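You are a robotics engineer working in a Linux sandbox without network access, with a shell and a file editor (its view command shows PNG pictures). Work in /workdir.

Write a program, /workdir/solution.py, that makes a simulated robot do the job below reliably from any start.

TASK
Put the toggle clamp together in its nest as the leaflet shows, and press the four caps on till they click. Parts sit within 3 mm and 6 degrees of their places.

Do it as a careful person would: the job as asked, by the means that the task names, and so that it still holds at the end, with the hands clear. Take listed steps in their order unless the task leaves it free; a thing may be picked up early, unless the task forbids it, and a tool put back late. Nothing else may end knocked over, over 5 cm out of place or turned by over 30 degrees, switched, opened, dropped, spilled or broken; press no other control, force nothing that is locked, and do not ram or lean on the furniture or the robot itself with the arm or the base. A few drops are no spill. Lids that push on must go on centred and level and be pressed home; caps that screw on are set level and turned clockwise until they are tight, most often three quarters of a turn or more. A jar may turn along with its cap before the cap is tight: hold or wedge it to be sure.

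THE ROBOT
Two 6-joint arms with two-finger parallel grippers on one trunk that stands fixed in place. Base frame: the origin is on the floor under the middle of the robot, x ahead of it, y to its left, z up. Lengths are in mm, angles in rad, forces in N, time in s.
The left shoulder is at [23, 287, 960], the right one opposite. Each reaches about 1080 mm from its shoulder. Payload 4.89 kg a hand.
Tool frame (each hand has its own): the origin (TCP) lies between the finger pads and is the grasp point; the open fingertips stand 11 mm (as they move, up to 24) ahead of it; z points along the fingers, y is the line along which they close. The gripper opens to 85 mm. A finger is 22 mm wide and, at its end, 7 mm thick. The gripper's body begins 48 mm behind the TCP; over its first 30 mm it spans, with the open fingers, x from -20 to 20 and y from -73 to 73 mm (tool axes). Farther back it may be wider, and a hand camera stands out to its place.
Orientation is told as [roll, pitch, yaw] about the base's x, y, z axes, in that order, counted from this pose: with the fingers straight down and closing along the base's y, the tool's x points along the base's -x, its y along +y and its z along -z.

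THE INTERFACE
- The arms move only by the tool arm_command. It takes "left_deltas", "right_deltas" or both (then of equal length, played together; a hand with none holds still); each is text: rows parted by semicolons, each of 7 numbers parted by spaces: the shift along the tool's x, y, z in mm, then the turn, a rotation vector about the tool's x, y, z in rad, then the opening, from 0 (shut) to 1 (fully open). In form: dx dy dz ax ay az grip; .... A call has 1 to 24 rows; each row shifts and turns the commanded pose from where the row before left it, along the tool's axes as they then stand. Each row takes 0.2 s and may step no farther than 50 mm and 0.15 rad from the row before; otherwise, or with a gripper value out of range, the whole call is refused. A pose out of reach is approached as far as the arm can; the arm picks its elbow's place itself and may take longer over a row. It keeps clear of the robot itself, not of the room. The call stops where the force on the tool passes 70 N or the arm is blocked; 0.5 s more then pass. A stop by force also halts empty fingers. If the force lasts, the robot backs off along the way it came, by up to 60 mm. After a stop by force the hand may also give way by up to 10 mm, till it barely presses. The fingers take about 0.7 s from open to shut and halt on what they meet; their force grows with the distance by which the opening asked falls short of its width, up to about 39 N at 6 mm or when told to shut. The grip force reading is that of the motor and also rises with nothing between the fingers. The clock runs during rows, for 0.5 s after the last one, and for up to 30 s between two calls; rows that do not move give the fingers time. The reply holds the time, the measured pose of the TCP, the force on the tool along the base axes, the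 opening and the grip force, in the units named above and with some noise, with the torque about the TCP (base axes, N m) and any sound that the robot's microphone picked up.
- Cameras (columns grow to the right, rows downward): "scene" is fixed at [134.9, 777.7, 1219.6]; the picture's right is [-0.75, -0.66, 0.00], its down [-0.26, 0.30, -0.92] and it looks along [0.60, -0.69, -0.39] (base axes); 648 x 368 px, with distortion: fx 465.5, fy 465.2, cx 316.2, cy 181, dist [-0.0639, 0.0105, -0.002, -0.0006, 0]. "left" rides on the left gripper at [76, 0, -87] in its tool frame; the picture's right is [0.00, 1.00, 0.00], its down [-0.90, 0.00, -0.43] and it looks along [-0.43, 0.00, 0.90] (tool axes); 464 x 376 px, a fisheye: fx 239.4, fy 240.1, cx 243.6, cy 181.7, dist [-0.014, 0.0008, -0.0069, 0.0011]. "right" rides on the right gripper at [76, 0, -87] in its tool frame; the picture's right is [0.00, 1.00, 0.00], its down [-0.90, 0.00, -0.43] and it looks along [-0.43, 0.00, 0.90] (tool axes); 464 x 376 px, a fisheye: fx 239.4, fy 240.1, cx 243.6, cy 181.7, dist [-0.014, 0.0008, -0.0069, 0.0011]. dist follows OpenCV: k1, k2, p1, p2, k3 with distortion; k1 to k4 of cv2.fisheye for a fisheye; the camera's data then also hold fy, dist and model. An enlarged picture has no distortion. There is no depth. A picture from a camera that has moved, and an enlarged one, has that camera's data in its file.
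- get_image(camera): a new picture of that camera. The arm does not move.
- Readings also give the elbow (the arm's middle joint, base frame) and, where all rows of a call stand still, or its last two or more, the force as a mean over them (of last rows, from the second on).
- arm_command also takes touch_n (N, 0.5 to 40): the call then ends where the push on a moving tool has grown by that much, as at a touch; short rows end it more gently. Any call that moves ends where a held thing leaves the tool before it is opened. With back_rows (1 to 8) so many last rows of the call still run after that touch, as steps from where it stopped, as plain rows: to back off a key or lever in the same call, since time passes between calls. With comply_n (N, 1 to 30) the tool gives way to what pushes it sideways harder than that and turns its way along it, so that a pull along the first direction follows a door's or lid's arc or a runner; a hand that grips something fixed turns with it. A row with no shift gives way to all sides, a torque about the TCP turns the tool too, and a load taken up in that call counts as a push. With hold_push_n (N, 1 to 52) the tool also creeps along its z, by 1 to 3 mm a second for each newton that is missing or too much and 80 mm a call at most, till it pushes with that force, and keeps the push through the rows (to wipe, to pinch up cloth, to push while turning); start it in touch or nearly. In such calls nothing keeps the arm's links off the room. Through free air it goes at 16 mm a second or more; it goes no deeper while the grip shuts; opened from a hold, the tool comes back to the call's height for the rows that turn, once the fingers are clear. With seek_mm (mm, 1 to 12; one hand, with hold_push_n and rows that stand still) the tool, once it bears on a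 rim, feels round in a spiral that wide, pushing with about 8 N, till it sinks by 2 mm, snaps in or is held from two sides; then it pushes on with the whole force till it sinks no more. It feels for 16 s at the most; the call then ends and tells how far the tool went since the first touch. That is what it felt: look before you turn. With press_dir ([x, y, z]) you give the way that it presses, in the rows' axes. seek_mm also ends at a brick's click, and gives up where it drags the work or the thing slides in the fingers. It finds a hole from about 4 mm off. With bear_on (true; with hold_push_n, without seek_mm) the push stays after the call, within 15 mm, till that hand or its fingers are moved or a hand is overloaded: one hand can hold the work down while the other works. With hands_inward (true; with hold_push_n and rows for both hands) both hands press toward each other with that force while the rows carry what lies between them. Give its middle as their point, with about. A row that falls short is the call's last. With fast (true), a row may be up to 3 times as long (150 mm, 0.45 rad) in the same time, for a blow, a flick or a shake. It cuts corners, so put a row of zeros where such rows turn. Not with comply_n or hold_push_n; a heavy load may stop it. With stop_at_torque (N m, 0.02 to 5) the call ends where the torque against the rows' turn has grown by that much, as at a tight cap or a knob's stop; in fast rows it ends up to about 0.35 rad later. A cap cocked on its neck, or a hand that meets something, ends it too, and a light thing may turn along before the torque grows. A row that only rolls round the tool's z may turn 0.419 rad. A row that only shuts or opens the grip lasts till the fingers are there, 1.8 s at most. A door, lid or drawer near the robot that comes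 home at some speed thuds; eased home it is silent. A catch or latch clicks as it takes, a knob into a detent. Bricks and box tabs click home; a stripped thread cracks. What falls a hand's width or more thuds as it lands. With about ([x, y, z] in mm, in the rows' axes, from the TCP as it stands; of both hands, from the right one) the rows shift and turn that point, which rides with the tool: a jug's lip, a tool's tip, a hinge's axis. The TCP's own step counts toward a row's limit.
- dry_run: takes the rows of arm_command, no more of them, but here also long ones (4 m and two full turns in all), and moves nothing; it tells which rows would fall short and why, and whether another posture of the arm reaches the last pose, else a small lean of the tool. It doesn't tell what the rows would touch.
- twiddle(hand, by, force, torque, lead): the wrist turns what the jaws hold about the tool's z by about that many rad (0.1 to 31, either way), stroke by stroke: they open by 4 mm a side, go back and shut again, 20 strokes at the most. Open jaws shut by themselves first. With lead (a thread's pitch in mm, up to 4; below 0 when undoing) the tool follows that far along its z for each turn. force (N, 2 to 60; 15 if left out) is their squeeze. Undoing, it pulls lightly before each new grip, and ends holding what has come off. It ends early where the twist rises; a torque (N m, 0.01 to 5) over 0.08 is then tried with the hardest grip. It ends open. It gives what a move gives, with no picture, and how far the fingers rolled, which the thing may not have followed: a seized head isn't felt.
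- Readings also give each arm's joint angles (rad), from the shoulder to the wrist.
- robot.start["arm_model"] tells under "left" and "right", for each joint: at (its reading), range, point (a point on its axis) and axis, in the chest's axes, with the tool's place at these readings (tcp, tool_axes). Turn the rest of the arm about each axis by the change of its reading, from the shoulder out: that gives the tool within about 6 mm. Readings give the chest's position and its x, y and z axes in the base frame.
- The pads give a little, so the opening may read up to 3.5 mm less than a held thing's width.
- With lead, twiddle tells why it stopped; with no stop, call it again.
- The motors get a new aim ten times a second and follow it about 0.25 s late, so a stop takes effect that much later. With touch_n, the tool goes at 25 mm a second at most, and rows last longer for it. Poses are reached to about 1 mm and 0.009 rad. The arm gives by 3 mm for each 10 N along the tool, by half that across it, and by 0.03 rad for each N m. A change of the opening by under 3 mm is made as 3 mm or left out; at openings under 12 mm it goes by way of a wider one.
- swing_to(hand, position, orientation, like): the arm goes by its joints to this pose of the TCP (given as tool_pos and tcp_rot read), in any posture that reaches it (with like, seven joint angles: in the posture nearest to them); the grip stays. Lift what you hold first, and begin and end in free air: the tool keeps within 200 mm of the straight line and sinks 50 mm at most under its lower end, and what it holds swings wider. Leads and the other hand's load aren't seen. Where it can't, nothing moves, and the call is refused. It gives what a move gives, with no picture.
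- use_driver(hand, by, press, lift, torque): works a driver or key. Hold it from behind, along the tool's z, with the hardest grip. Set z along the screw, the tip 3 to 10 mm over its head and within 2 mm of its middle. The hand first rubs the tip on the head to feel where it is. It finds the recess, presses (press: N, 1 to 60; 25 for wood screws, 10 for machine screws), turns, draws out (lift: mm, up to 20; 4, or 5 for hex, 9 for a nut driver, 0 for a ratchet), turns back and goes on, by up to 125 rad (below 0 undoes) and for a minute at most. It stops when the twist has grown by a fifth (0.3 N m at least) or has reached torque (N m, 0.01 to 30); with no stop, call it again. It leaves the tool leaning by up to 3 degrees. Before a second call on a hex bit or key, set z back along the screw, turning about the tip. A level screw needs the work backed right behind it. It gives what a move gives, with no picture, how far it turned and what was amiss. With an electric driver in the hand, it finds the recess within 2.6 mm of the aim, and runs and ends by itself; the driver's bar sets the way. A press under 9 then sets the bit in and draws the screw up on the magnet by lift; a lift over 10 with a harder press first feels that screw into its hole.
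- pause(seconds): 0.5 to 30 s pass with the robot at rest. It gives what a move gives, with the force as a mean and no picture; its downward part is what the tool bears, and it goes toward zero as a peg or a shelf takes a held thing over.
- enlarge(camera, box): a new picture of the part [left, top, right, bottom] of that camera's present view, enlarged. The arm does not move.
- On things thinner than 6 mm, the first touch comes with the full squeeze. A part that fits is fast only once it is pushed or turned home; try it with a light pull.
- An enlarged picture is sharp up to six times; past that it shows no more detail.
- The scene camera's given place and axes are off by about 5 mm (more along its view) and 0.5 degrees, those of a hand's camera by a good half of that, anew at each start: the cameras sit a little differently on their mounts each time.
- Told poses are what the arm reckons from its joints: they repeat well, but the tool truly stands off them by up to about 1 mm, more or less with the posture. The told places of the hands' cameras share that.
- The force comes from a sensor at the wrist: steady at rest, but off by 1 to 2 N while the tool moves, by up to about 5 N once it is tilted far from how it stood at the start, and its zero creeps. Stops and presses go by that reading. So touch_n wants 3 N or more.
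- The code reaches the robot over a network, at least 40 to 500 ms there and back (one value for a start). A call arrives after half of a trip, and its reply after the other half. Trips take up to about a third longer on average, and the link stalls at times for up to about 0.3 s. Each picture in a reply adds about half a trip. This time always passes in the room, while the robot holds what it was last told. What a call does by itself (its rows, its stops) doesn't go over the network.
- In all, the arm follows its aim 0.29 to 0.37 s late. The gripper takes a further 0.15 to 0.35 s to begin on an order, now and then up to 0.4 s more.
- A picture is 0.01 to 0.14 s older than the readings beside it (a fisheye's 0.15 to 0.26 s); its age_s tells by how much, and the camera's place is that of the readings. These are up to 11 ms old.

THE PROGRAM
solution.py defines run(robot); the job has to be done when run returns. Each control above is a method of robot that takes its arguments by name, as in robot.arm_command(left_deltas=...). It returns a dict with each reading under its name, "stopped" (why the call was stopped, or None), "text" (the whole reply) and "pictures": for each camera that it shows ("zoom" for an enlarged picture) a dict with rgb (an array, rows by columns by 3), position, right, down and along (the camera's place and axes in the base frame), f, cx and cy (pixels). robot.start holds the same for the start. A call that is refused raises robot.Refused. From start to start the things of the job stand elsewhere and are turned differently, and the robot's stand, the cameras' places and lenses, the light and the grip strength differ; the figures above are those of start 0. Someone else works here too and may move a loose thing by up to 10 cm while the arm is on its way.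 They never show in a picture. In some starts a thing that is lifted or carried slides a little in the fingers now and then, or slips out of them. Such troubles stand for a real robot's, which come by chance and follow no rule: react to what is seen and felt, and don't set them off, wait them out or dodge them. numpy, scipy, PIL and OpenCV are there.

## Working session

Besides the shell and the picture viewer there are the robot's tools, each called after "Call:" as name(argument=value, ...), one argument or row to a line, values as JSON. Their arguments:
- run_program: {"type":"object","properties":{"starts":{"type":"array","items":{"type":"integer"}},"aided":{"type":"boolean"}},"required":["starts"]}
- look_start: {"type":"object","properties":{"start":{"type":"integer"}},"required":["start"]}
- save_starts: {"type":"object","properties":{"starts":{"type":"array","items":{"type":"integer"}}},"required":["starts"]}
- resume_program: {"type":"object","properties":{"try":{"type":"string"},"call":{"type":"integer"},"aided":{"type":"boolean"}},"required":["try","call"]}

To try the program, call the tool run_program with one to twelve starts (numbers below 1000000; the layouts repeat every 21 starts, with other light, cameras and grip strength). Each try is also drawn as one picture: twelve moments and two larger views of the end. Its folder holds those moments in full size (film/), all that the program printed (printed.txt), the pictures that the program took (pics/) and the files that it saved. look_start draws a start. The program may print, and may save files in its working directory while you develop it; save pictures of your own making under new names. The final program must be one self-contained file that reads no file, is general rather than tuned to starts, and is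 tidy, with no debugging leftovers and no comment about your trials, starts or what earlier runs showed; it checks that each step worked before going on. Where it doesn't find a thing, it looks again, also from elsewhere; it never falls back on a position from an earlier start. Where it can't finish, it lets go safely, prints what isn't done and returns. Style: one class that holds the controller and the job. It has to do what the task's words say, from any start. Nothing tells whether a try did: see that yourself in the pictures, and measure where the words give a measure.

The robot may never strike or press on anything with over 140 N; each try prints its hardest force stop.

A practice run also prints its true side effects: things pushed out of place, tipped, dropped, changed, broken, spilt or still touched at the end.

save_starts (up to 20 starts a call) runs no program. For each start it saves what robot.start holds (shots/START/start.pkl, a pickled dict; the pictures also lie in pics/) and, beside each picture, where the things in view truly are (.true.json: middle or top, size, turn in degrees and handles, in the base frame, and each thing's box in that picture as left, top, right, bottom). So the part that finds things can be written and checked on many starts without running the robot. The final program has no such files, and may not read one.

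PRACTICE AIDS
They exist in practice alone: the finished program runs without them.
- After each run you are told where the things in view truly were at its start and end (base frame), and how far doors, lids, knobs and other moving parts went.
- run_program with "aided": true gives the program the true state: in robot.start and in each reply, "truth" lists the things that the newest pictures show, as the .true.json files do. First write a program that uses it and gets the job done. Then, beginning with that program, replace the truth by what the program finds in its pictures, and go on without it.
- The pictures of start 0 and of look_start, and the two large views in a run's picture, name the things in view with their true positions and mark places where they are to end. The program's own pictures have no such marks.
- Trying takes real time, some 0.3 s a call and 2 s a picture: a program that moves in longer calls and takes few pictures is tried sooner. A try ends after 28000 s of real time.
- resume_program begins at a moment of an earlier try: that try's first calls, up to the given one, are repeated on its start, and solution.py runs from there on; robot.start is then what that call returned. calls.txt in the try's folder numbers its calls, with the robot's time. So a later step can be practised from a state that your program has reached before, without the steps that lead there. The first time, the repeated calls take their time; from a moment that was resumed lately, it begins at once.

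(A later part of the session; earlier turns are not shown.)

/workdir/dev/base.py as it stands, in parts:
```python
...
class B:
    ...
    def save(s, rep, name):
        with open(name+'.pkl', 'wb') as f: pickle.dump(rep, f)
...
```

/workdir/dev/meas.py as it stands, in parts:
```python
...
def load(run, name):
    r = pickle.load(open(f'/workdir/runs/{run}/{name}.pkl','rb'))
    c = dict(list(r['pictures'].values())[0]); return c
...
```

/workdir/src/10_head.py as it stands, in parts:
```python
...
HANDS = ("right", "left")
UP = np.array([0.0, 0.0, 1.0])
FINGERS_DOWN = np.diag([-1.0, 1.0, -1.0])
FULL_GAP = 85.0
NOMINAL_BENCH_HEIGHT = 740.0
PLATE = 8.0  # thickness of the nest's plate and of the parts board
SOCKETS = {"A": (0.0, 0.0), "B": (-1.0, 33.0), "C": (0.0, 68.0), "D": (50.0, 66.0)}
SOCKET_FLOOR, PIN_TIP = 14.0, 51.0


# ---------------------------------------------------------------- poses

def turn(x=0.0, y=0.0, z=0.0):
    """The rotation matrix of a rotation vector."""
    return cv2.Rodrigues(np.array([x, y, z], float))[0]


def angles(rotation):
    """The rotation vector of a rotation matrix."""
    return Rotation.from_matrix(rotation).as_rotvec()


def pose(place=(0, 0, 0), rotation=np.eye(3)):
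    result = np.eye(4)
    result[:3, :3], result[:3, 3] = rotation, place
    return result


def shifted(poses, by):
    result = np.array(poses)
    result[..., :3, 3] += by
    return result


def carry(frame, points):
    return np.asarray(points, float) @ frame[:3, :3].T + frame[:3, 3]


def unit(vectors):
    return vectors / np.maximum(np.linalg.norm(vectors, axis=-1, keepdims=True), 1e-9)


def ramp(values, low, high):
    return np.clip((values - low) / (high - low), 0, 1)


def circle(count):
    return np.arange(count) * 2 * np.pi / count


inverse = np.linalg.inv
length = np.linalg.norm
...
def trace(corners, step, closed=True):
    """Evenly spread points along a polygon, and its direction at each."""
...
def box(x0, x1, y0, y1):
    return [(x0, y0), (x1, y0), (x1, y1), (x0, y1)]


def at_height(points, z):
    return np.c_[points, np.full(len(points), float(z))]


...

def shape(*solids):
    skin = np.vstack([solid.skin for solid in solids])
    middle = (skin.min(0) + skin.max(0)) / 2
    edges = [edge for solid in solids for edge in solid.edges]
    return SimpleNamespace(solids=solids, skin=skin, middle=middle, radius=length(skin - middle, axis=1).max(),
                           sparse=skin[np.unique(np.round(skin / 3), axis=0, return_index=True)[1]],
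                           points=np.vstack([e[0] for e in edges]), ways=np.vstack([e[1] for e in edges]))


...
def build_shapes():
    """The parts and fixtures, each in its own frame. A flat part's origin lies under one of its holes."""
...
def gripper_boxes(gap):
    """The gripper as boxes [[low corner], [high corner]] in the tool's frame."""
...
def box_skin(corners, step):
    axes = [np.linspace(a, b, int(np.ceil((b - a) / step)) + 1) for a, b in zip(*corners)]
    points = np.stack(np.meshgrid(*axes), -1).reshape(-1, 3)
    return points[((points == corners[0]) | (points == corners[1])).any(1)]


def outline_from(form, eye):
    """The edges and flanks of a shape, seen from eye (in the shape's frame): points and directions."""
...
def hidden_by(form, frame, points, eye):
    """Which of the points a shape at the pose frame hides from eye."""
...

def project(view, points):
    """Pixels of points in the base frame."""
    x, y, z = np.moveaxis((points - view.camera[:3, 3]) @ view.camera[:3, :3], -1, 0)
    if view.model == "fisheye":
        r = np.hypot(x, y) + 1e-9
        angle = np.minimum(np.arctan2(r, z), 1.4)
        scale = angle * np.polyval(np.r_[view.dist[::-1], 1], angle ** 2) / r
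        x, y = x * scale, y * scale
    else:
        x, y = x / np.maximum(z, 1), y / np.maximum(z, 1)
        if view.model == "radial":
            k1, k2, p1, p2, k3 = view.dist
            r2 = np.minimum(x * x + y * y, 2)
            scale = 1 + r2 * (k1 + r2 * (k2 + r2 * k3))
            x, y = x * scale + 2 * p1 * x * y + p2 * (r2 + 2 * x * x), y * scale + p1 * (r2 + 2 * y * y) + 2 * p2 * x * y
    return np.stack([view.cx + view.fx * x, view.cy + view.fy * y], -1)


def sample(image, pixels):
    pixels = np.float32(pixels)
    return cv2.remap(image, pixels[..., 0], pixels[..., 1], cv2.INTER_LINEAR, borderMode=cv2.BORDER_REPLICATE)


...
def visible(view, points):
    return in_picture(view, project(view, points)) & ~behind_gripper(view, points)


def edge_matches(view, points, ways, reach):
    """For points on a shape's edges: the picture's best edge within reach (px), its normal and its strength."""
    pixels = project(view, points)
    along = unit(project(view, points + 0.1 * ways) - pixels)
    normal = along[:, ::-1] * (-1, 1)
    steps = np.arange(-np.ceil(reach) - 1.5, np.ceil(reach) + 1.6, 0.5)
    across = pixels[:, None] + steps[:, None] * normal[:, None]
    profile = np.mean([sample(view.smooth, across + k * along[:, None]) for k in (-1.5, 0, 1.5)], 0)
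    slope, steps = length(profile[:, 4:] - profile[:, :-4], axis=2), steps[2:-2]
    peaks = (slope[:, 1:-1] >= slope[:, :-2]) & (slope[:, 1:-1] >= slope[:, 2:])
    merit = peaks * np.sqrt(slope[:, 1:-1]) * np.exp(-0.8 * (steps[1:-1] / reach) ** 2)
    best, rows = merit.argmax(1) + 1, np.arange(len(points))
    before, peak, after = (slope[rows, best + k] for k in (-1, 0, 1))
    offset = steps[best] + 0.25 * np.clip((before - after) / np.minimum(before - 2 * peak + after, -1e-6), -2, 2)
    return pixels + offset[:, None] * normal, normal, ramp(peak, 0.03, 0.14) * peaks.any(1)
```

```bash
cd /workdir && python - <<'E'
import re
s=open('src/10_head.py').read()
i=s.index('def edge_matches')
s=s[:i].rstrip()+'\n'
s=s.replace('"""Pixels of points in the base frame."""','"""The pixels at which a view shows points."""')
open('src/10_head.py','w').write(s)
E
cat > src/20_vision.py <<'E'


def on_level(view, pixels, z):
    """The points at the height z that an enlarged picture shows at pixels."""
    pixels = np.asarray(pixels, float)
    rays = np.c_[(pixels - (view.cx, view.cy)) / (view.fx, view.fy), np.ones(len(pixels))] @ view.camera[:3, :3].T
    return view.camera[:3, 3] + rays * (z - view.camera[2, 3]) / np.minimum(rays[:, 2:], -0.05)


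def plan_view(view, centre, half, step):
    """The picture as laid on the level of centre (rows along y, columns along x), and where it shows that level."""
    x, y = np.meshgrid(*(np.arange(-round(h / step), round(h / step) + 1) * step for h in np.broadcast_to(half, 2)))
    points = np.stack([x, y, 0 * x], -1) + centre
    pixels_per_step = step * view.fx / length(centre - view.camera[:3, 3])
    image = cv2.GaussianBlur(view.smooth, (0, 0), 0.4 * pixels_per_step) if pixels_per_step > 1.5 else view.smooth
    return sample(image, project(view, points)), visible(view, points.reshape(-1, 3)).reshape(x.shape)


def likeness(view, colours, material):
    """How much colours look like a material (0 to 1), judged against the bench top in the same camera."""
    red, green, blue = np.moveaxis(np.log(colours + 4) - view.bench_colour, -1, 0)
    warm, cool, bright = red - green, blue - green, (red + green + blue) / 3
    grey = ramp(cool - warm, 0.1, 0.25) * ramp(-warm, -0.05, 0.05) * ramp(cool - warm, 0.95, 0.7)
    return {
        "bench": lambda: ramp(np.hypot(warm, cool), 0.2, 0.1),
        "blue": lambda: ramp(cool - warm, 0.65, 0.95) * ramp(cool, 0.25, 0.45),
        "wood": lambda: ramp(cool, -0.05, -0.13) * ramp(cool, -0.6, -0.45) * ramp(warm, 0.3, 0.2),
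        "brass": lambda: ramp(cool + 0.8 * warm, -0.33, -0.5) * ramp(warm, 0.25, 0.12),
        "bronze": lambda: ramp(warm, 0.05, 0.2) * ramp(cool, -0.15, -0.3),
        "red": lambda: ramp(warm, 0.35, 0.6) * ramp(cool, -0.3, -0.15),
        "dark": lambda: grey * ramp(bright, 0.1, -0.15),
        "steel": lambda: grey * ramp(bright, 0.0, 0.25),
    }[material]()


def edge_matches(view, points, ways, reach):
    """For points on a shape's edges: the picture's best edge within reach (px), its normal and its strength."""
    pixels = project(view, points)
    along = unit(project(view, points + 0.1 * ways) - pixels)
    normal = along[:, ::-1] * (-1, 1)
    steps = np.arange(-np.ceil(reach) - 1.5, np.ceil(reach) + 1.6, 0.5)
    across = pixels[:, None] + steps[:, None] * normal[:, None]
    profile = np.mean([sample(view.smooth, across + k * along[:, None]) for k in (-1.5, 0, 1.5)], 0)
    slope, steps = length(profile[:, 4:] - profile[:, :-4], axis=2), steps[2:-2]
    peaks = (slope[:, 1:-1] >= slope[:, :-2]) & (slope[:, 1:-1] >= slope[:, 2:])
    merit = peaks * np.sqrt(slope[:, 1:-1]) * np.exp(-0.8 * (steps[1:-1] / reach) ** 2)
    best, rows = merit.argmax(1) + 1, np.arange(len(points))
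    before, peak, after = (slope[rows, best + k] for k in (-1, 0, 1))
    offset = steps[best] + 0.25 * np.clip((before - after) / np.minimum(before - 2 * peak + after, -1e-6), -2, 2)
    contrast = peak / (profile[rows, best + 2].mean(1) + 20)
    return pixels + offset[:, None] * normal, normal, ramp(contrast, 0.03, 0.14) * peaks.any(1)


def unhidden(view, points, things):
    """Which of the points a view shows, with these things in the way."""
    seen = visible(view, points)
    for thing in things:
        if seen.any():
            seen[seen] = ~hidden_by(thing.form, thing.frame, points[seen], view.camera[:3, 3])
    return seen


def seen_outline(view, thing, others=()):
    points, ways = outline_from(thing.form, carry(inverse(thing.frame), view.camera[:3, 3]))
    points, ways = carry(thing.frame, points), ways @ thing.frame[:3, :3].T
    seen = unhidden(view, points, [thing, *others])
    seen &= np.abs((unit(points - view.camera[:3, 3]) * ways).sum(1)) < 0.97
    return points[seen], ways[seen]


def middle_of(thing):
    return carry(thing.frame, thing.form.middle)


def pixels_per_mm(view, point):
    return view.fx / length(point - view.camera[:3, 3])


def fit(thing, views, spread, reaches, others=(), axes=np.eye(3), camera_spread=None):
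    """Move a thing till its edges lie on those in the views, looking for them within the reaches (mm) in turn.

    spread tells how far it may be off along and about the axes. With camera_spread the views' common camera is
    moved as well, and its move is returned.
    """
    spread = np.r_[spread, np.full(6, 1e-6) if camera_spread is None else camera_spread]
    start, centre, cameras = thing.frame, middle_of(thing), [view.camera for view in views]
    change, mount = np.zeros(12), np.eye(4)
    for reach in reaches:
        rows, misses, weights = [], [], []
        for view in views:
            points, ways = seen_outline(view, thing, others)
            if len(points) < 5:
                continue
            scale = pixels_per_mm(view, centre)
            reach_px = max(1.5, reach * scale)
            found, normal, strength = edge_matches(view, points, ways, reach_px)
            pixels = project(view, points)
            pull = np.stack([((project(view, points + 0.1 * e) - pixels) * normal).sum(1) for e in np.eye(3)], 1) * 10
            eye, lens = view.camera[:3, 3], view.camera[:3, :3]
            rows.append(np.c_[pull @ axes, np.cross(points - centre, pull) @ axes,
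                              -pull @ lens, -np.cross(points - eye, pull) @ lens] / (0.45 * reach_px))
            misses.append(((found - pixels) * normal).sum(1) / (0.45 * reach_px))
            weights.append(strength)
        if not rows:
            break
        rows, misses, weights, step = np.vstack(rows) * spread, np.hstack(misses), np.hstack(weights), np.zeros(12)
        for _ in range(5):
            weighted = rows.T * 0.3 * weights / (1 + (misses - rows @ step) ** 2) ** 1.5
            step = np.linalg.solve(weighted @ rows + np.eye(12), weighted @ misses - change / spread)
        change += step * spread
        thing.frame = pose(centre + axes @ change[:3], turn(*axes @ change[3:6])) @ pose(-centre) @ start
        mount = pose(change[6:9], turn(*change[9:]))
        for view, camera in zip(views, cameras):
            view.camera = camera @ mount
    return mount


def agreement(view, thing, others=()):
    """How well a view bears out a thing: the shares of its edges and of its colours that are found."""
    points, ways = seen_outline(view, thing, others)
    if len(points) < 10:
        return 0.0, 0.0
    reach = max(1.5, 0.7 * pixels_per_mm(view, middle_of(thing)))
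    found, _, strength = edge_matches(view, points, ways, reach)
    edges = np.mean(strength * (length(found - project(view, points), axis=1) <= reach))
    colours = []
    for solid in thing.form.solids:
        points = carry(thing.frame, solid.skin[::len(thing.form.skin) // 400 | 1])
        points = points[unhidden(view, points, [thing, *others])]
        if len(points):
            colours.append(likeness(view, sample(view.smooth, project(view, points)[None])[0], solid.colour))
    return edges, np.hstack(colours).mean() if colours else 0.0


def search(view, form, postures, centre, reach, step):
    """Slide a shape, in each of its postures, over a view around centre; return (merit, pose), the best first."""
    eye, size = view.camera[:3, 3], int(1.25 * form.radius / step) + 5
    image, seen = plan_view(view, centre, np.round(np.divide(reach, step) + size) * step, step)
    dx, dy = (cv2.Sobel(image, cv2.CV_32F, *order) / (4 * (image.mean(2, keepdims=True) + 20)) for order in ((1, 0), (0, 1)))
    edge_maps = []
    for angle in circle(8)[:4]:
        across, along = (length(dx * np.cos(a) + dy * np.sin(a), axis=2) for a in (angle + np.pi / 2, angle))
        edge_maps.append(cv2.GaussianBlur(np.float32(ramp(across - along, 0.03, 0.25) * seen), (0, 0), 0.8))
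    materials = {solid.colour for solid in form.solids}
    colour_maps = {m: np.float32(np.where(seen, likeness(view, image, m), 0.3)) for m in materials}
    skins = [(solid.colour, thinned(solid.skin, 0.7 * step)) for solid in form.solids]

    def cells(points):
        level = eye + (points - eye) * (centre[2] - eye[2]) / (points[:, 2:] - eye[2])
        return (level - centre)[:, :2] / step + size

    def stamp(spots):
        columns, rows = np.clip(np.round(spots).astype(int), 0, 2 * size).T
        return np.bincount(rows * (2 * size + 1) + columns, minlength=(2 * size + 1) ** 2).reshape(2 * size + 1, -1)

    def slide(picture, template):
        return cv2.matchTemplate(picture, np.float32(template), cv2.TM_CCORR)

    results = []
    for posture in postures:
        frame = shifted(posture, (centre - carry(posture, form.middle)) * (1, 1, 0))
        points, ways = outline_from(form, carry(inverse(frame), eye))
        points, ways = carry(frame, points), ways @ frame[:3, :3].T
        shown = ~hidden_by(form, frame, points, eye)
        spots = cells(points[shown])
        heading = cells(points[shown] + ways[shown]) - spots
        bins = np.round(np.arctan2(heading[:, 1], heading[:, 0]) / (np.pi / 4)).astype(int) % 4
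        merit = sum(slide(edge_maps[k], stamp(spots[bins == k])) for k in range(4)) / len(spots)
        areas = {m: sum(stamp(cells(carry(frame, skin))) for colour, skin in skins if colour == m) > 0 for m in materials}
        whole = np.any(list(areas.values()), 0)
        halo = cv2.dilate(np.uint8(whole), np.ones((7, 7), np.uint8)) > cv2.dilate(np.uint8(whole), np.ones((3, 3), np.uint8))
        for m, area in areas.items():
            merit += slide(colour_maps[m], area / whole.sum() - 0.5 * halo / halo.sum() * area.sum() / whole.sum())
        best = np.unravel_index(merit.argmax(), merit.shape)
        results.append((merit[best], shifted(frame, np.r_[(best - (np.array(merit.shape) - 1) / 2)[::-1] * step, 0])))
    return sorted(results, key=lambda result: -result[0])


# ---------------------------------------------------------------- arms

def turns(angle, axis):
    return Rotation.from_rotvec(np.outer(angle, np.eye(3)[axis])).as_matrix()


def joints_for(hand, tools):
    """Azimuth, shoulder, elbow, pitch, bank and roll for poses in the base frame, and which are in easy reach."""
    wrist = tools[:, :3, 3] - WRIST_TO_TCP * tools[:, :3, 2] - ARM_BASE[hand]
    radius = np.sqrt(np.maximum(wrist[:, 0] ** 2 + wrist[:, 1] ** 2 - WRIST_OFFSET[hand] ** 2, 1))
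    azimuth = np.arctan2(wrist[:, 1], wrist[:, 0]) - np.arctan2(WRIST_OFFSET[hand], radius)
    rest = turns(-azimuth, 2) @ tools[:, :3, :3] @ FINGERS_DOWN
    pitch, bank = np.arctan2(-rest[:, 0, 2], rest[:, 2, 2]), np.arcsin(np.clip(-rest[:, 1, 2], -1, 1))
    roll = np.arctan2(rest[:, 1, 0], rest[:, 1, 1])
    out, up = radius - WRIST_LINK * np.cos(pitch), wrist[:, 2] - WRIST_LINK * np.sin(pitch)
    elbow = np.arccos(np.clip((out ** 2 + up ** 2 - UPPER_ARM ** 2 - FOREARM ** 2) / (2 * UPPER_ARM * FOREARM), -1, 1))
    shoulder = np.arctan2(out, up) - np.arctan2(FOREARM * np.sin(elbow), UPPER_ARM + FOREARM * np.cos(elbow))
    easy = (elbow > 0.28) & (elbow < 2.5) & (shoulder > -0.5) & (np.abs(roll) < 2.97) & (np.abs(bank) < 1.15)
    return np.c_[azimuth, shoulder, elbow, pitch, bank, roll], easy & (pitch > -0.8)


def arm_at(hand, joints):
    """The tool's poses and the centres of balls that enclose the arm, in the base frame."""
    azimuth, shoulder, elbow, pitch, bank, roll = joints.T
    heading = turns(azimuth, 2)
    out, side = heading[:, :, 0], heading[:, :, 1] * WRIST_OFFSET[hand]

    def link(size, from_vertical):
        return size * (np.sin(from_vertical)[:, None] * out + np.cos(from_vertical)[:, None] * UP)
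    knee = ARM_BASE[hand] + link(UPPER_ARM, shoulder)
    knuckle = knee + link(FOREARM, shoulder + elbow)
    wrist = knuckle + side + link(WRIST_LINK, np.pi / 2 - pitch)
    tools = np.tile(np.eye(4), (len(joints), 1, 1))
    tools[:, :3, :3] = heading @ turns(-pitch, 1) @ turns(bank, 0) @ turns(roll, 2) @ FINGERS_DOWN
    tools[:, :3, 3] = wrist + WRIST_TO_TCP * tools[:, :3, 2]
    return tools, np.stack([knee, (knee + knuckle) / 2, knuckle, knuckle + side, wrist, wrist + 60 * tools[:, :3, 2]], 1)
E
python - <<'E'
s=open('/workdir/src/10_head.py').read()
s=s.replace('''SOCKET_FLOOR, PIN_TIP = 14.0, 51.0
''','''SOCKET_FLOOR, PIN_TIP = 14.0, 51.0
CRUISE = 72.0  # no part reaches this height, so hands travel above it

ARM_BASE = {"left": np.array([60.0, 420.0, 960.0]), "right": np.array([60.0, -420.0, 960.0])}
WRIST_OFFSET = {"left": -134.0, "right": 134.0}
UPPER_ARM, FOREARM, WRIST_LINK, WRIST_TO_TCP = 425.0, 392.0, 100.0, 242.0
ARM_RADIUS = 65.0
''')
s=s.replace('''def shape(*solids):''','''def thinned(points, step):
    return points[np.unique(np.round(points / step) @ (1, 4096, 4096 ** 2), return_index=True)[1]]


def shape(*solids):''')
s=s.replace("sparse=skin[np.unique(np.round(skin / 3), axis=0, return_index=True)[1]],\n                           points","sparse=thinned(skin, 3),\n                           points")
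open('/workdir/src/10_head.py','w').write(s)
E
cat > dev/build.sh <<'E'
#!/bin/bash
# usage: dev/build.sh [harness]  -> solution.py (final form without an argument)
cd /workdir
if [ -n "$1" ]; then cat src/*.py dev/harness.py dev/$1.py > solution.py; else cat src/*.py > solution.py; fi
python -m py_compile solution.py && wc -l solution.py
E
chmod +x dev/build.sh
cat > /tmp/t.py <<'E'
import pickle,glob
exec(''.join(open(f).read() for f in sorted(glob.glob('/workdir/src/*.py'))))
for s in (0,5,9,16,17):
    d=pickle.load(open(f'/workdir/shots/{s}/start.pkl','rb'))
    for h in HANDS:
        T=pose(d[h+'_tool_pos'],Rotation.from_euler('xyz',d[h+'_tcp_rot']).as_matrix()@FINGERS_DOWN)
        q,ok=joints_for(h,T[None]); print(s,h,np.round(q[0],3),ok,d[h+'_joint angles'],np.abs(arm_at(h,q)[0][0]-T).max().round(5))
for n in range(14):
    d=pickle.load(open(f'/workdir/runs/006_start0/n{n}.pkl','rb'))['state']
    h='right' if n<7 else 'left'
    T=pose(d[h+'_tool_pos'],Rotation.from_euler('xyz',d[h+'_tcp_rot']).as_matrix()@FINGERS_DOWN)
    q,ok=joints_for(h,T[None]); print(h,np.round(q[0],3),ok,d[h+'_joint angles'],np.abs(arm_at(h,q)[0][0]-T).max().round(5))
E
python /tmp/t.py
```

```text
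0 right [-0.211 -0.126  1.844  0.002  0.     0.213] [ True] [-0.211, -0.126, 0.0, 1.845, 1.721, 1.569, -0.213] 0.0
0 left [-0.274  0.114  1.577 -0.    -0.     0.274] [ True] [0.274, 0.113, 0.0, 1.576, 1.691, 1.571, 0.274] 0.0
5 right [-1.262e+00 -1.010e-01  1.959e+00  1.000e-03 -0.000e+00  1.262e+00] [ True] [-1.262, -0.101, 0.0, 1.958, 1.857, 1.571, -1.262] 0.0
5 left [-0.687  0.395  1.498 -0.    -0.     0.689] [ True] [0.688, 0.396, 0.0, 1.497, 1.894, 1.571, 0.688] 0.0
9 right [ 0.075  0.195  1.688 -0.002  0.    -0.077] [ True] [0.075, 0.194, 0.0, 1.689, 1.881, 1.571, 0.077] 0.0
9 left [-0.067  0.298  1.542 -0.    -0.     0.067] [ True] [0.066, 0.298, 0.0, 1.543, 1.841, 1.571, 0.066] 0.0
16 right [-0.268 -0.39   2.012 -0.    -0.     0.268] [ True] [-0.269, -0.391, 0.0, 2.012, 1.623, 1.571, -0.269] 0.0
16 left [-0.369  0.483  1.32  -0.    -0.     0.369] [ True] [0.37, 0.483, 0.0, 1.319, 1.803, 1.571, 0.368] 0.0
17 right [-0.647 -0.516  2.195 -0.    -0.     0.649] [False] [-0.648, -0.517, 0.0, 2.196, 1.679, 1.571, -0.648] 0.0
17 left [-0.671  0.333  1.367 -0.    -0.     0.671] [ True] [0.672, 0.333, 0.0, 1.367, 1.7, 1.573, 0.672] 0.0
right [ 0.318  1.37   0.049  0.006  0.002 -0.316] [False] [0.318, 1.384, 0.0, 0.019, 1.408, 1.569, 0.318] 0.0
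right [ 0.415  0.823  1.395  0.461 -0.19  -0.368] [ True] [0.415, 0.824, 0.0, 1.393, 2.677, 1.761, 0.37] 0.0
right [ 0.319  1.378  0.064 -0.051  0.017 -0.317] [False] [0.319, 1.386, 0.0, 0.047, 1.381, 1.555, 0.318] 0.0
right [ 0.317  1.037  0.736 -0.002  0.002 -1.717] [ True] [0.318, 1.037, 0.0, 0.737, 1.772, 1.569, 1.717] 0.0
right [ 0.515  1.089  0.703  0.026 -0.496 -1.513] [ True] [0.515, 1.087, 0.0, 0.707, 1.82, 2.068, 1.511] 0.0
right [ 0.36   1.107  0.599 -0.002  0.005  1.036] [ True] [0.36, 1.107, 0.0, 0.6, 1.705, 1.566, -1.035] 0.0
right [0.134 0.858 1.254 0.203 0.57  1.203] [ True] [0.134, 0.859, 0.0, 1.255, 2.316, 1.002, -1.203] 0.0
left [ 0.378 -0.164  1.856 -0.    -0.    -0.378] [ True] [-0.377, -0.164, 0.0, 1.855, 1.691, 1.571, -0.377] 0.0
left [ 0.378 -0.163  1.855 -0.    -0.    -0.378] [ True] [-0.377, -0.164, 0.0, 1.855, 1.691, 1.571, -0.377] 0.0
left [ 0.378 -0.164  1.855 -0.    -0.    -0.378] [ True] [-0.377, -0.164, 0.0, 1.855, 1.691, 1.571, -0.377] 0.0
left [ 0.378 -0.164  1.855 -0.    -0.    -0.378] [ True] [-0.377, -0.164, 0.0, 1.855, 1.691, 1.571, -0.377] 0.0
left [ 0.378 -0.164  1.855 -0.    -0.    -0.378] [ True] [-0.377, -0.164, 0.0, 1.855, 1.691, 1.571, -0.377] 0.0
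left [ 0.378 -0.164  1.855 -0.    -0.    -0.378] [ True] [-0.377, -0.164, 0.0, 1.855, 1.691, 1.571, -0.377] 0.0
left [ 0.378 -0.164  1.855 -0.    -0.    -0.378] [ True] [-0.377, -0.164, 0.0, 1.855, 1.691, 1.571, -0.377] 0.0
```

```bash
cd /workdir && cat > src/30_motion.py <<'E'


class ClampAssembler:
    """Finds the parts, plans how to hold them and fits them one by one. Poses are in the nest's frame."""

    def __init__(self, robot):
        self.robot = robot
        self.readings = robot.start
        self.shapes = build_shapes()
        self.base = {camera: np.eye(4) for camera in (*HANDS, "scene")}  # the base frame, as each camera reckons it
        self.correction = {camera: np.eye(4) for camera in self.base}
        self.bench_colour = {camera: np.log(BENCH_BROWN) for camera in self.base}
        self.mount = {hand: inverse(self.tool(hand)) @ camera_pose(robot.start["pictures"][hand]) for hand in HANDS}
        self.gap = {hand: FULL_GAP for hand in HANDS}
        self.hull = np.vstack([box_skin(corners, 40) for corners in gripper_boxes(FULL_GAP)])
        self.bench = None  # its least and greatest x and y
        self.nest = self.thing("nest", np.eye(4))
        self.leaflet = None
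        self.things = []
        self.hands = []  # those that reach the nest and are calibrated
        self.held = None

    def thing(self, name, frame):
        return SimpleNamespace(name=name, form=self.shapes[name], frame=frame, fitted=False)

    # ------------------------------------------------------------ moving

    def tool(self, hand):
        rotation = Rotation.from_euler("xyz", self.readings[f"{hand}_tcp_rot"]).as_matrix() @ FINGERS_DOWN
        return self.base[hand] @ pose(self.readings[f"{hand}_tool_pos"], rotation)

    def opening(self, hand):
        return self.readings[f"{hand}_gripper_width"]

    def send(self, hand, poses, **options):
        """One call that leads the tool from where it stands through poses; return why it stopped, if it did."""
        steps = [inverse(a) @ b for a, b in zip([self.tool(hand), *poses], poses)]
        rows = [(*step[:3, 3], *angles(step[:3, :3]), self.gap[hand] / FULL_GAP) for step in steps]
        text = ";".join(" ".join(f"{value:.5f}" for value in row) for row in rows)
        self.readings = self.robot.arm_command(**{f"{hand}_deltas": text}, **options)
        return self.readings["stopped"]

    def slide(self, hand, goal, step=40.0, **options):
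        """Move in a straight line; return why it stopped, if it did."""
        start = self.tool(hand)
        shift, spin = goal[:3, 3] - start[:3, 3], angles(goal[:3, :3] @ start[:3, :3].T)
        count = int(max(min(length(shift) / step, 22), length(spin) / 0.13)) + 1
        shares = np.arange(1, count + 1) / count
        return self.send(hand, [pose(start[:3, 3] + s * shift, turn(*s * spin) @ start[:3, :3]) for s in shares], **options)

    def settle(self, hand, goal, tolerance=0.2):
        """Work off what the joints' friction leaves between the tool and the goal."""
        for _ in range(4):
            error = inverse(goal) @ self.tool(hand)
            if length(error[:3, 3]) < tolerance and length(angles(error[:3, :3])) < tolerance / 45:
                break
            self.send(hand, [goal])

    def set_gap(self, hand, gap):
        self.gap[hand] = gap
        self.send(hand, [self.tool(hand)])

    def joints(self, hand, tools):
        return joints_for(hand, inverse(self.base[hand]) @ tools)

    def room_clearance(self, points):
        """How far points lie from the walls, which stand behind the bench and to its right, and from the leaflet."""
        sheet = np.abs(carry(inverse(self.leaflet.frame), points) - self.leaflet.form.middle) - (220, 153, 2)
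        walls = (self.bench[1] + WALL_GAP - points[..., :2]).min(-1)
        return np.minimum(walls, length(np.maximum(sheet, 0), axis=-1) - 10)

    def arm_clearance(self, hand, joints):
        """For postures: how clear of the room the arm and its gripper are, and the gripper's lowest height."""
        tools, balls = arm_at(hand, joints)
        balls, hull = carry(self.base[hand], balls), carry_all(self.base[hand] @ tools, self.hull)
        arm = np.minimum(self.room_clearance(balls), balls[..., 2] - 30).min(1) - ARM_RADIUS
        return np.minimum(arm, self.room_clearance(hull).min(1)), hull[..., 2].min(1)

    def route(self, hand, goal):
        """Poses that lead the tool to a goal by the arm's joints, clear of the room and of the parts."""
        ends = self.joints(hand, np.array([self.tool(hand), goal]))[0]
        load = self.hull[:1] if self.held is None else carry(self.held.in_hand, thinned(self.held.form.sparse, 12))

        def margins(joints):
            room, lowest = self.arm_clearance(hand, joints)
            carried = carry_all(self.base[hand] @ arm_at(hand, joints)[0], load)
            return np.c_[room, self.room_clearance(carried).min(1), lowest - CRUISE, carried[..., 2].min(1) - CRUISE]
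        least = np.minimum(margins(ends).min(0) - 2, (8, 8, -4, -4))
        tucked = np.c_[ends[:, 0], np.tile(TUCKED, (2, 1)), ends[:, 5]]
        for first, second in sorted(product((0, 0.1, 0.25, 0.5, 1), repeat=2), key=sum):
            stops = [ends[0], *(ends + np.array([[first], [second]]) * (tucked - ends)), ends[1]]
            joints = np.vstack([np.linspace(a, b, 60) for a, b in zip(stops, stops[1:])])
            if (margins(joints[::2]) >= least).all():
                tools = self.base[hand] @ arm_at(hand, joints)[0]
                turned = Rotation.from_matrix(tools[1:, :3, :3] @ tools[:-1, :3, :3].transpose(0, 2, 1)).magnitude()
                rows = np.r_[0, np.cumsum(np.maximum(length(np.diff(tools[:, :3, 3], axis=0), axis=1) / 42, turned / 0.13))]
                marks = np.linspace(0, rows[-1], int(rows[-1]) + 2)[1:]
                return list(self.base[hand] @ arm_at(hand, np.array([np.interp(marks, rows, q) for q in joints.T]).T)[0])
        raise RuntimeError(f"the {hand} arm has no free way")

    def travel(self, hand, goal):
        """Go to a goal through free air, with the other arm out of the way, and come to rest there."""
        other = HANDS[hand == "right"]
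        for mover, end in ((other, self.parking(other)), (hand, goal)):
            if mover == other and length((self.tool(other) - end)[:3, 3]) < 20:
                continue
            poses = self.route(mover, end) + [end]
            while poses:
                stopped = self.send(mover, poses[:24])
                if stopped and self.held is not None and self.opening(hand) < self.held.width / 2:
                    return
                if stopped or length((self.tool(mover) - poses[:24][-1])[:3, 3]) > 7:
                    raise RuntimeError(f"the {mover} arm did not get through ({stopped or 'it fell short'})")
                poses = poses[24:]

    def parking(self, hand):
        """A pose drawn back from the bench, turned as far outward as the room allows."""
        outward = -np.sign(WRIST_OFFSET[hand]) * np.arange(0.7, -0.8, -0.1)
        ahead = np.arctan2(*(inverse(self.base["scene"])[:2, 3] - ARM_BASE["left"][:2] * (1, 0))[::-1])
        joints = np.c_[ahead + outward, np.tile((*TUCKED, 0), (len(outward), 1))]
        return self.base[hand] @ arm_at(hand, joints)[0][np.argmax(self.arm_clearance(hand, joints)[0] > 40)]
E
cat > src/40_looking.py <<'E'

    # ------------------------------------------------------------ looking

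    def view_of(self, picture, camera):
        view = SimpleNamespace(
            name=camera, told=camera_pose(picture), rgb=picture["rgb"], model=picture.get("model"), dist=picture.get("dist"),
            fx=picture["f"], fy=picture.get("fy", picture["f"]), cx=picture["cx"], cy=picture["cy"],
            smooth=cv2.GaussianBlur(np.float32(picture["rgb"]), (0, 0), 0.7), bench_colour=self.bench_colour[camera],
            gap=self.opening(camera) if camera in HANDS else None)
        self.locate(view)
        return view

    def locate(self, view):
        """Set a view's camera and gripper in the nest's frame."""
        view.camera = self.base[view.name] @ view.told @ self.correction[view.name]
        view.tool = self.base[view.name] @ view.told @ inverse(self.mount[view.name]) if view.name in HANDS else None

    def balance(self, view):
        """Learn the colour of the bench top from a view, if it shows enough of it."""
        low, high = self.bench + [[20], [-20]]
        points = at_height(np.mgrid[low[0]:high[0]:6, low[1]:high[1]:6].reshape(2, -1).T, -PLATE)
        points = points[visible(view, points)]
        if len(points) > 30:
            colours = np.log(sample(view.smooth, project(view, points)[None])[0] + 4)
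            off = colours - self.bench_colour[view.name]
            alike = (np.ptp(off, axis=1) < 0.2) & (np.abs(off.mean(1)) < 0.45)
            if alike.mean() > 0.25:
                view.bench_colour = self.bench_colour[view.name] = np.median(colours[alike], 0)

    def wide_view(self, camera):
        view = self.view_of(self.robot.get_image(camera=camera)["pictures"][camera], camera)
        if self.bench is not None:
            self.balance(view)
        return view

    def look(self, hand, target, radius):
        """An enlarged picture of what lies within radius of a point."""
        whole = self.view_of(self.robot.start["pictures"][hand], hand)
        whole.camera = self.tool(hand) @ self.mount[hand] @ self.correction[hand]
        centre, half = project(whole, target), whole.fx * np.arctan(radius / length(target - whole.camera[:3, 3]))
        size = np.array(whole.rgb.shape[1::-1])
        corners = np.r_[np.clip(centre - half, 0, size - 20), np.clip(centre + half, 20, size)]
        view = self.view_of(self.robot.enlarge(camera=hand, box=[int(c) for c in corners])["pictures"]["zoom"], hand)
        self.balance(view)
        return view

    def viewpoint(self, hand, target, distance, sight=-UP, heading=None, aside=(0.0, 0.15, 0.35)):
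        """The cost and the pose of the best place from which to see a point along a line of sight.

        heading is the wanted turn of the tool about the vertical; aside are the angles from the tool's axis,
        toward the fingers, at which the camera may see the point.
        """
        leans = [turn(*lean * np.array([np.cos(a), np.sin(a)])) for lean in np.arange(0.15, 1, 0.15) for a in circle(12)]
        spins = circle(16)
        rotations = (np.array([np.eye(3), *leans])[:, None] @ turns(spins, 2) @ FINGERS_DOWN).reshape(-1, 3, 3)
        sights = np.vstack([rotations @ (-np.sin(a), 0, np.cos(a)) for a in aside])
        tools = np.tile(np.eye(4), (len(sights), 1, 1))
        tools[:, :3, :3] = np.tile(rotations, (len(aside), 1, 1))
        tools[:, :3, 3] = target - distance * sights - tools[:, :3, :3] @ self.mount[hand][:3, 3]
        joints, easy = self.joints(hand, tools)
        costs = np.arccos(np.clip(sights @ sight, -1, 1))
        if heading is None:
            costs += 0.1 * np.abs(joints - self.joints(hand, self.tool(hand)[None])[0])[:, 3:].sum(1)
        else:
            costs += 1 - np.cos(np.resize(spins, len(costs)) - heading)
        order = np.flatnonzero(easy)[np.argsort(costs[easy])]
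        for batch in np.array_split(order, len(order) // 150 + 1) if len(order) else ():
            room, lowest = self.arm_clearance(hand, joints[batch])
            free = batch[(room > 15) & (lowest > CRUISE)]
            if len(free):
                return costs[free[0]], tools[free[0]]
        return np.inf, None

    def go_and_look(self, hand, target, radius, distance, **wishes):
        for farther in (0, 40, 100):
            tool = self.viewpoint(hand, target, distance + farther, **wishes)[1]
            if tool is not None:
                self.travel(hand, tool)
                return self.look(hand, target, radius)
        raise RuntimeError(f"the {hand} hand cannot look at {np.round(target)}")

    # ------------------------------------------------------------ the workplace

    def find_nest(self, views):
        """Find the blue plate, and make its frame the one in which all poses are told."""
        for view in views:
            self.base[view.name] = np.eye(4)
            self.locate(view)
        centre = np.array([700.0, 0.0, NOMINAL_BENCH_HEIGHT + PLATE])
        postures = [pose(centre, turn(z=yaw)) for yaw in np.radians(np.arange(-170, -5, 6))]
        found = [self.thing("nest", frame) for view in views
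                 for _, frame in search(view, self.nest.form, postures, centre, (500, 900), 5)[:1]]
        for nest in found:
            fit(nest, views, (20, 20, 0.1, 1e-4, 1e-4, 0.1), (12, 8, 5))
        merits = [sorted(agreement(view, nest)[1] for view in views)[-2] for nest in found]
        if max(merits) < 0.4:
            return False
        self.base = {camera: inverse(found[np.argmax(merits)].frame) for camera in self.base}
        for view in views:
            self.locate(view)
        return True

    def find_bench(self, views):
        """Follow the bench top outward from the nest to its four edges."""
        self.bench = np.array([(-300.0, -180.0), (300.0, -50.0)])
        step, half = 5, 900
        shares, counts = 0, 0
        for view in views:
            self.balance(view)
            image, seen = plan_view(view, -PLATE * UP, half, step)
            shares, counts = np.maximum(shares, likeness(view, image, "bench") * seen), counts | seen
        spots = np.arange(-half, half + 1, step)
        for axis, (first, last) in enumerate(((-190, 150), (300, 550))):
            band = (spots > first) & (spots < last)
            share = shares.compress(band, axis).sum(axis) / np.maximum(counts.compress(band, axis).sum(axis), 1)
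            run = np.cumsum(np.r_[0, share - 0.35])
            self.bench[:, axis] = run[:half // step].argmin() * step - half, run[half // step:].argmax() * step
        return (np.diff(self.bench, axis=0) > 500).all()

    def find_leaflet(self, views):
        """Find the leaflet, which leans back on its stand, by its pale rim."""
        rim, ways = trace(box(-220, 220, 0, 305), 25)
        pairs = np.stack([at_height(rim + side * ways[:, ::-1] * (-1, 1), 0) for side in (7, -7)])
        places = at_height(np.mgrid[-300:301:10, 110:381:7].reshape(2, -1).T, -PLATE)
        best = (0.3, None)
        for yaw in np.radians(np.arange(-32, 33, 4)):
            rotation = turn(z=yaw) @ turn(x=LEAFLET_SLOPE)
            merit = 0
            for view in views:
                within, without = sample_pairs(view, (pairs @ rotation.T)[:, None] + places[:, None])
                merit += ramp(np.log((within + 4) / (without + 4)), 0.05, 0.35).mean(1) / len(views)
            best = max(best, (merit.max(), pose(places[merit.argmax()], rotation)), key=lambda result: result[0])
        if best[1] is not None:
            self.leaflet = self.thing("leaflet", best[1])
            fit(self.leaflet, views, (10, 10, 1, 0.02, 0.02, 0.05), (10, 6, 4))
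        return best[1] is not None

    def find_workplace(self):
        views = [self.view_of(picture, camera) for camera, picture in self.robot.start["pictures"].items()]
        for _ in range(3):
            if self.find_nest(views) and self.find_bench(views) and self.find_leaflet(views):
                return
            for hand in HANDS:
                tool = self.tool(hand)
                self.slide(hand, pose(tool[:3, 3] + 40 * UP, tool[:3, :3] @ turn(y=0.2)))
            views = [self.wide_view(camera) for camera in self.base]
        raise RuntimeError("the nest, the bench or the leaflet is not to be seen")

    def calibrate(self, hand):
        """Look at the nest from several sides to learn where it stands and how the hand's camera sits."""
        target = np.array([35.0, 35.0, 15.0])
        if self.viewpoint(hand, target, 230)[0] > 0.7:
            return
        views = []
        for x, y, heading in ((0, 0, 0), (0, 0.6, 0), (0.5, 0, -1.3), (-0.3, 0, -1.3), (-0.5, 0, 1.3), (0.3, 0, 1.3)):
            views.append(self.go_and_look(hand, target, 85, 200, sight=unit(np.array([x, y, -1])), heading=heading + np.pi / 2))
        nest = self.thing("nest", np.eye(4))
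        nest.frame = search(views[0], nest.form, [pose(rotation=turn(z=a)) for a in np.arange(-0.06, 0.07, 0.02)],
                            nest.form.middle * (1, 1, 0), 30, 1)[0][1]
        spread = (5, 5, 3, 1e-4, 1e-4, 0.03)
        fit(nest, views, spread, (4, 3))
        self.correction[hand] = fit(nest, views, spread, (3, 2.5, 2, 1.5, 1, 0.7, 0.5, 0.5),
                                    camera_spread=(2, 2, 3, 0.006, 0.006, 0.006))
        if np.median([agreement(view, nest)[0] for view in views]) > 0.45:
            self.base[hand] = inverse(nest.frame) @ self.base[hand]
            self.hands.append(hand)
E
cat > src/90_run.py <<'E'


def run(robot):
    ClampAssembler(robot).run()
E
python - <<'E'
s=open('/workdir/src/10_head.py').read()
s=s.replace('''ARM_RADIUS = 65.0
''','''ARM_RADIUS = 62.0
TUCKED = (-0.2, 1.9, 0.0, 0.0)  # shoulder, elbow, pitch and bank of an arm that is drawn back
''')
s=s.replace('''PLATE = 8.0''','''BENCH_BROWN = np.array([144.0, 109.0, 86.0])
WALL_GAP = 10.0  # between the bench and the walls
LEAFLET_SLOPE = np.radians(61)
PLATE = 8.0''')
s=s.replace('''def unit(vectors):''','''def carry_all(frames, points):
    return points @ frames[:, :3, :3].transpose(0, 2, 1) + frames[:, None, :3, 3]


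def unit(vectors):''')
s=s.replace('''def project(view, points):''','''def camera_pose(picture):
    axes = Rotation.from_matrix(np.c_[picture["right"], picture["down"], picture["along"]])
    return pose(picture["position"], axes.as_matrix())


def project(view, points):''')
open('/workdir/src/10_head.py','w').write(s)
s=open('/workdir/src/40_looking.py').read()
s=s.replace('''within, without = sample_pairs(view, (pairs @ rotation.T)[:, None] + places[:, None])''','''within, without = (sample(view.smooth[..., 2], project(view, side @ rotation.T + places[:, None]))
                                   for side in pairs)''')
open('/workdir/src/40_looking.py','w').write(s)
s=open('/workdir/src/20_vision.py').read()
s=s.replace('''"bench": lambda: ramp(np.hypot(warm, cool), 0.2, 0.1),''','''"bench": lambda: ramp(np.hypot(warm, cool), 0.16, 0.08) * ramp(np.abs(bright), 0.45, 0.3),''')
open('/workdir/src/20_vision.py','w').write(s)
E
cat > dev/lib.py <<'E'
import pickle,glob,time,json,sys
from PIL import Image
exec(compile(''.join(open(f).read() for f in sorted(glob.glob('/workdir/src/*.py'))),'src','exec'))
np.set_printoptions(precision=2,suppress=True,linewidth=200)
def overlay(view,things,S=1,cols=None):
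    im=cv2.resize(view.rgb,None,fx=S,fy=S,interpolation=cv2.INTER_CUBIC)
    for t in things:
        p,_=seen_outline(view,t)
        for u in project(view,p): cv2.circle(im,tuple(np.int32((u+.5)*S*16-8)),8,(0,255,0),-1,cv2.LINE_AA,4)
    return im
def grid(ims,cols,out,scale=1):
    if scale!=1: ims=[cv2.resize(i,None,fx=scale,fy=scale,interpolation=cv2.INTER_AREA) for i in ims]
    h=max(i.shape[0] for i in ims);w=max(i.shape[1] for i in ims);rows=(len(ims)+cols-1)//cols
    M=np.zeros((rows*h,cols*w,3),np.uint8)
    for k,i in enumerate(ims): M[k//cols*h:k//cols*h+i.shape[0],k%cols*w:k%cols*w+i.shape[1]]=i
    Image.fromarray(M).save(out)
def yaw_of(T): return np.degrees(np.arctan2(T[1,0],T[0,0]))
E
cat > /tmp/t.py <<'E'
exec(open('/workdir/dev/lib.py').read())
ims=[]
for s in map(int,sys.argv[1:]):
    d=pickle.load(open(f'/workdir/shots/{s}/start.pkl','rb'))
    c=ClampAssembler(SimpleNamespace(start=d)); t=time.time()
    views=[c.view_of(p,n) for n,p in d['pictures'].items()]
    a=c.find_nest(views); t1=time.time(); b=c.find_bench(views); t2=time.time(); l=c.find_leaflet(views); t3=time.time()
    N=inverse(c.base['left'])
    print(s,a,N[:3,3],round(yaw_of(N),1),[round(float(agreement(v,c.nest)[1]),2) for v in views],b,c.bench.ravel(),l,l and (c.leaflet.frame[:3,3],round(yaw_of(c.leaflet.frame))),'%.1f %.1f %.1f'%(t1-t,t2-t1,t3-t2),flush=True)
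    ims.append(overlay(views[0],[c.nest]+[c.leaflet]*l))
grid(ims,4,'/tmp/m.png',.6)
E
python /tmp/t.py $(seq 0 19)
```

```text
0 True [788.06  20.11 747.99] -90.1 [0.6, 0.4, 0.61] True [-595. -365.  630.  445.] True (array([ 19.36, 188.09,  -7.38]), 2) 2.0 0.4 0.7
1 True [789.96  21.46 747.99] -88.7 [0.65, 0.49, 0.59] True [-585. -355.  635.  375.] True (array([ -2.9 , 231.26,  -6.75]), -8) 1.9 0.3 0.6
2 True [782.97  16.75 747.92] -90.1 [0.63, 0.45, 0.54] True [-585. -295.  625.  515.] True (array([-14.86, 199.26,  -8.98]), 8) 1.9 0.3 0.6
3 True [782.75  10.04 748.02] -90.4 [0.63, 0.48, 0.44] True [-585. -370.  665.  350.] True (array([ 42.72, 222.88,  -5.76]), -2) 1.9 0.3 0.4
4 True [846.76  13.06 748.01] -90.1 [0.51, 0.37, 0.52] True [-590. -435.  645.  435.] True (array([-13.67, 162.96,  -7.9 ]), 3) 1.8 0.3 0.5
5 True [ 599.44 -511.54  747.99] -132.6 [0.27, 0.08, 0.63] True [-595. -295.  620.  795.] True (array([ 61.2 , 204.59,  -6.88]), -1) 1.7 0.3 0.4
6 True [783.14 -69.53 748.01] -90.9 [0.28, 0.3, 0.52] True [-575. -345.  905.  595.] True (array([ 70.77, 232.13,  -8.04]), 0) 1.8 0.3 0.4
7 True [790.17 -28.01 748.01] -90.2 [0.57, 0.53, 0.42] True [-585. -305.  625.  445.] True (array([-31.83, 227.17,  -8.81]), -3) 1.7 0.3 0.5
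8 True [784.83 -35.52 747.97] -91.5 [0.22, 0.44, 0.51] True [-600. -340.  905.  690.] True (array([-34.59, 231.63,  -7.95]), -8) 1.8 0.3 0.4
9 True [837.69  19.78 747.98] -90.3 [0.16, 0.58, 0.59] True [-575. -350.  650.  865.] True (array([-28.43, 237.88,  -7.53]), 7) 1.7 0.3 0.4
10 True [784.06 -29.76 747.86] -89.9 [0.57, 0.47, 0.56] True [-575. -440.  630.  490.] True (array([ 41.21, 200.68,  -8.34]), 6) 1.8 0.3 0.5
11 True [785.1   16.51 747.94] -90.1 [0.52, 0.48, 0.54] True [-600. -390.  630.  405.] True (array([-48.97, 220.13,  -6.75]), -8) 1.7 0.3 0.5
12 True [840.19 -80.67 748.07] -89.9 [0.66, 0.48, 0.53] True [-585. -405.  635.  455.] True (array([ 86.68, 226.25,  -7.06]), 7) 1.8 0.3 0.5
13 True [838.74 -20.91 748.  ] -90.4 [0.41, 0.35, 0.54] True [-590. -365.  635.  415.] True (array([ 33.46, 169.56,  -6.76]), 1) 1.7 0.3 0.5
14 True [782.5  -78.43 747.92] -90.0 [0.66, 0.44, 0.54] True [-580. -375.  625.  340.] True (array([ 40.89, 206.39,  -8.56]), -6) 1.7 0.3 0.5
15 True [790.02  18.52 747.97] -90.6 [0.25, 0.45, 0.6] True [-595. -340.  905.  820.] True (array([107.45, 208.79,  -8.29]), 1) 1.7 0.3 0.5
16 True [781.23 -28.2  747.98] -90.1 [0.61, 0.42, 0.58] True [-585. -420.  630.  420.] True (array([ 25.28, 210.09,  -6.77]), -6) 1.9 0.3 0.5
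17 True [ 675.5  -494.16  747.98] -134.2 [0.57, 0.33, 0.45] True [-580. -275.  640.  730.] True (array([ 17.47, 231.63,  -5.59]), 6) 1.9 0.3 0.5
18 True [783.75  17.23 747.96] -90.7 [0.13, 0.44, 0.34] True [-585. -350.  905.  530.] True (array([ 36.17, 232.29,  -7.48]), 9) 1.8 0.3 0.5
19 True [787.6   35.11 748.01] -89.8 [0.63, 0.23, 0.4] True [-580. -400.  645.  380.] True (array([100.48, 211.29,  -9.58]), -1) 1.7 0.3 0.5
```

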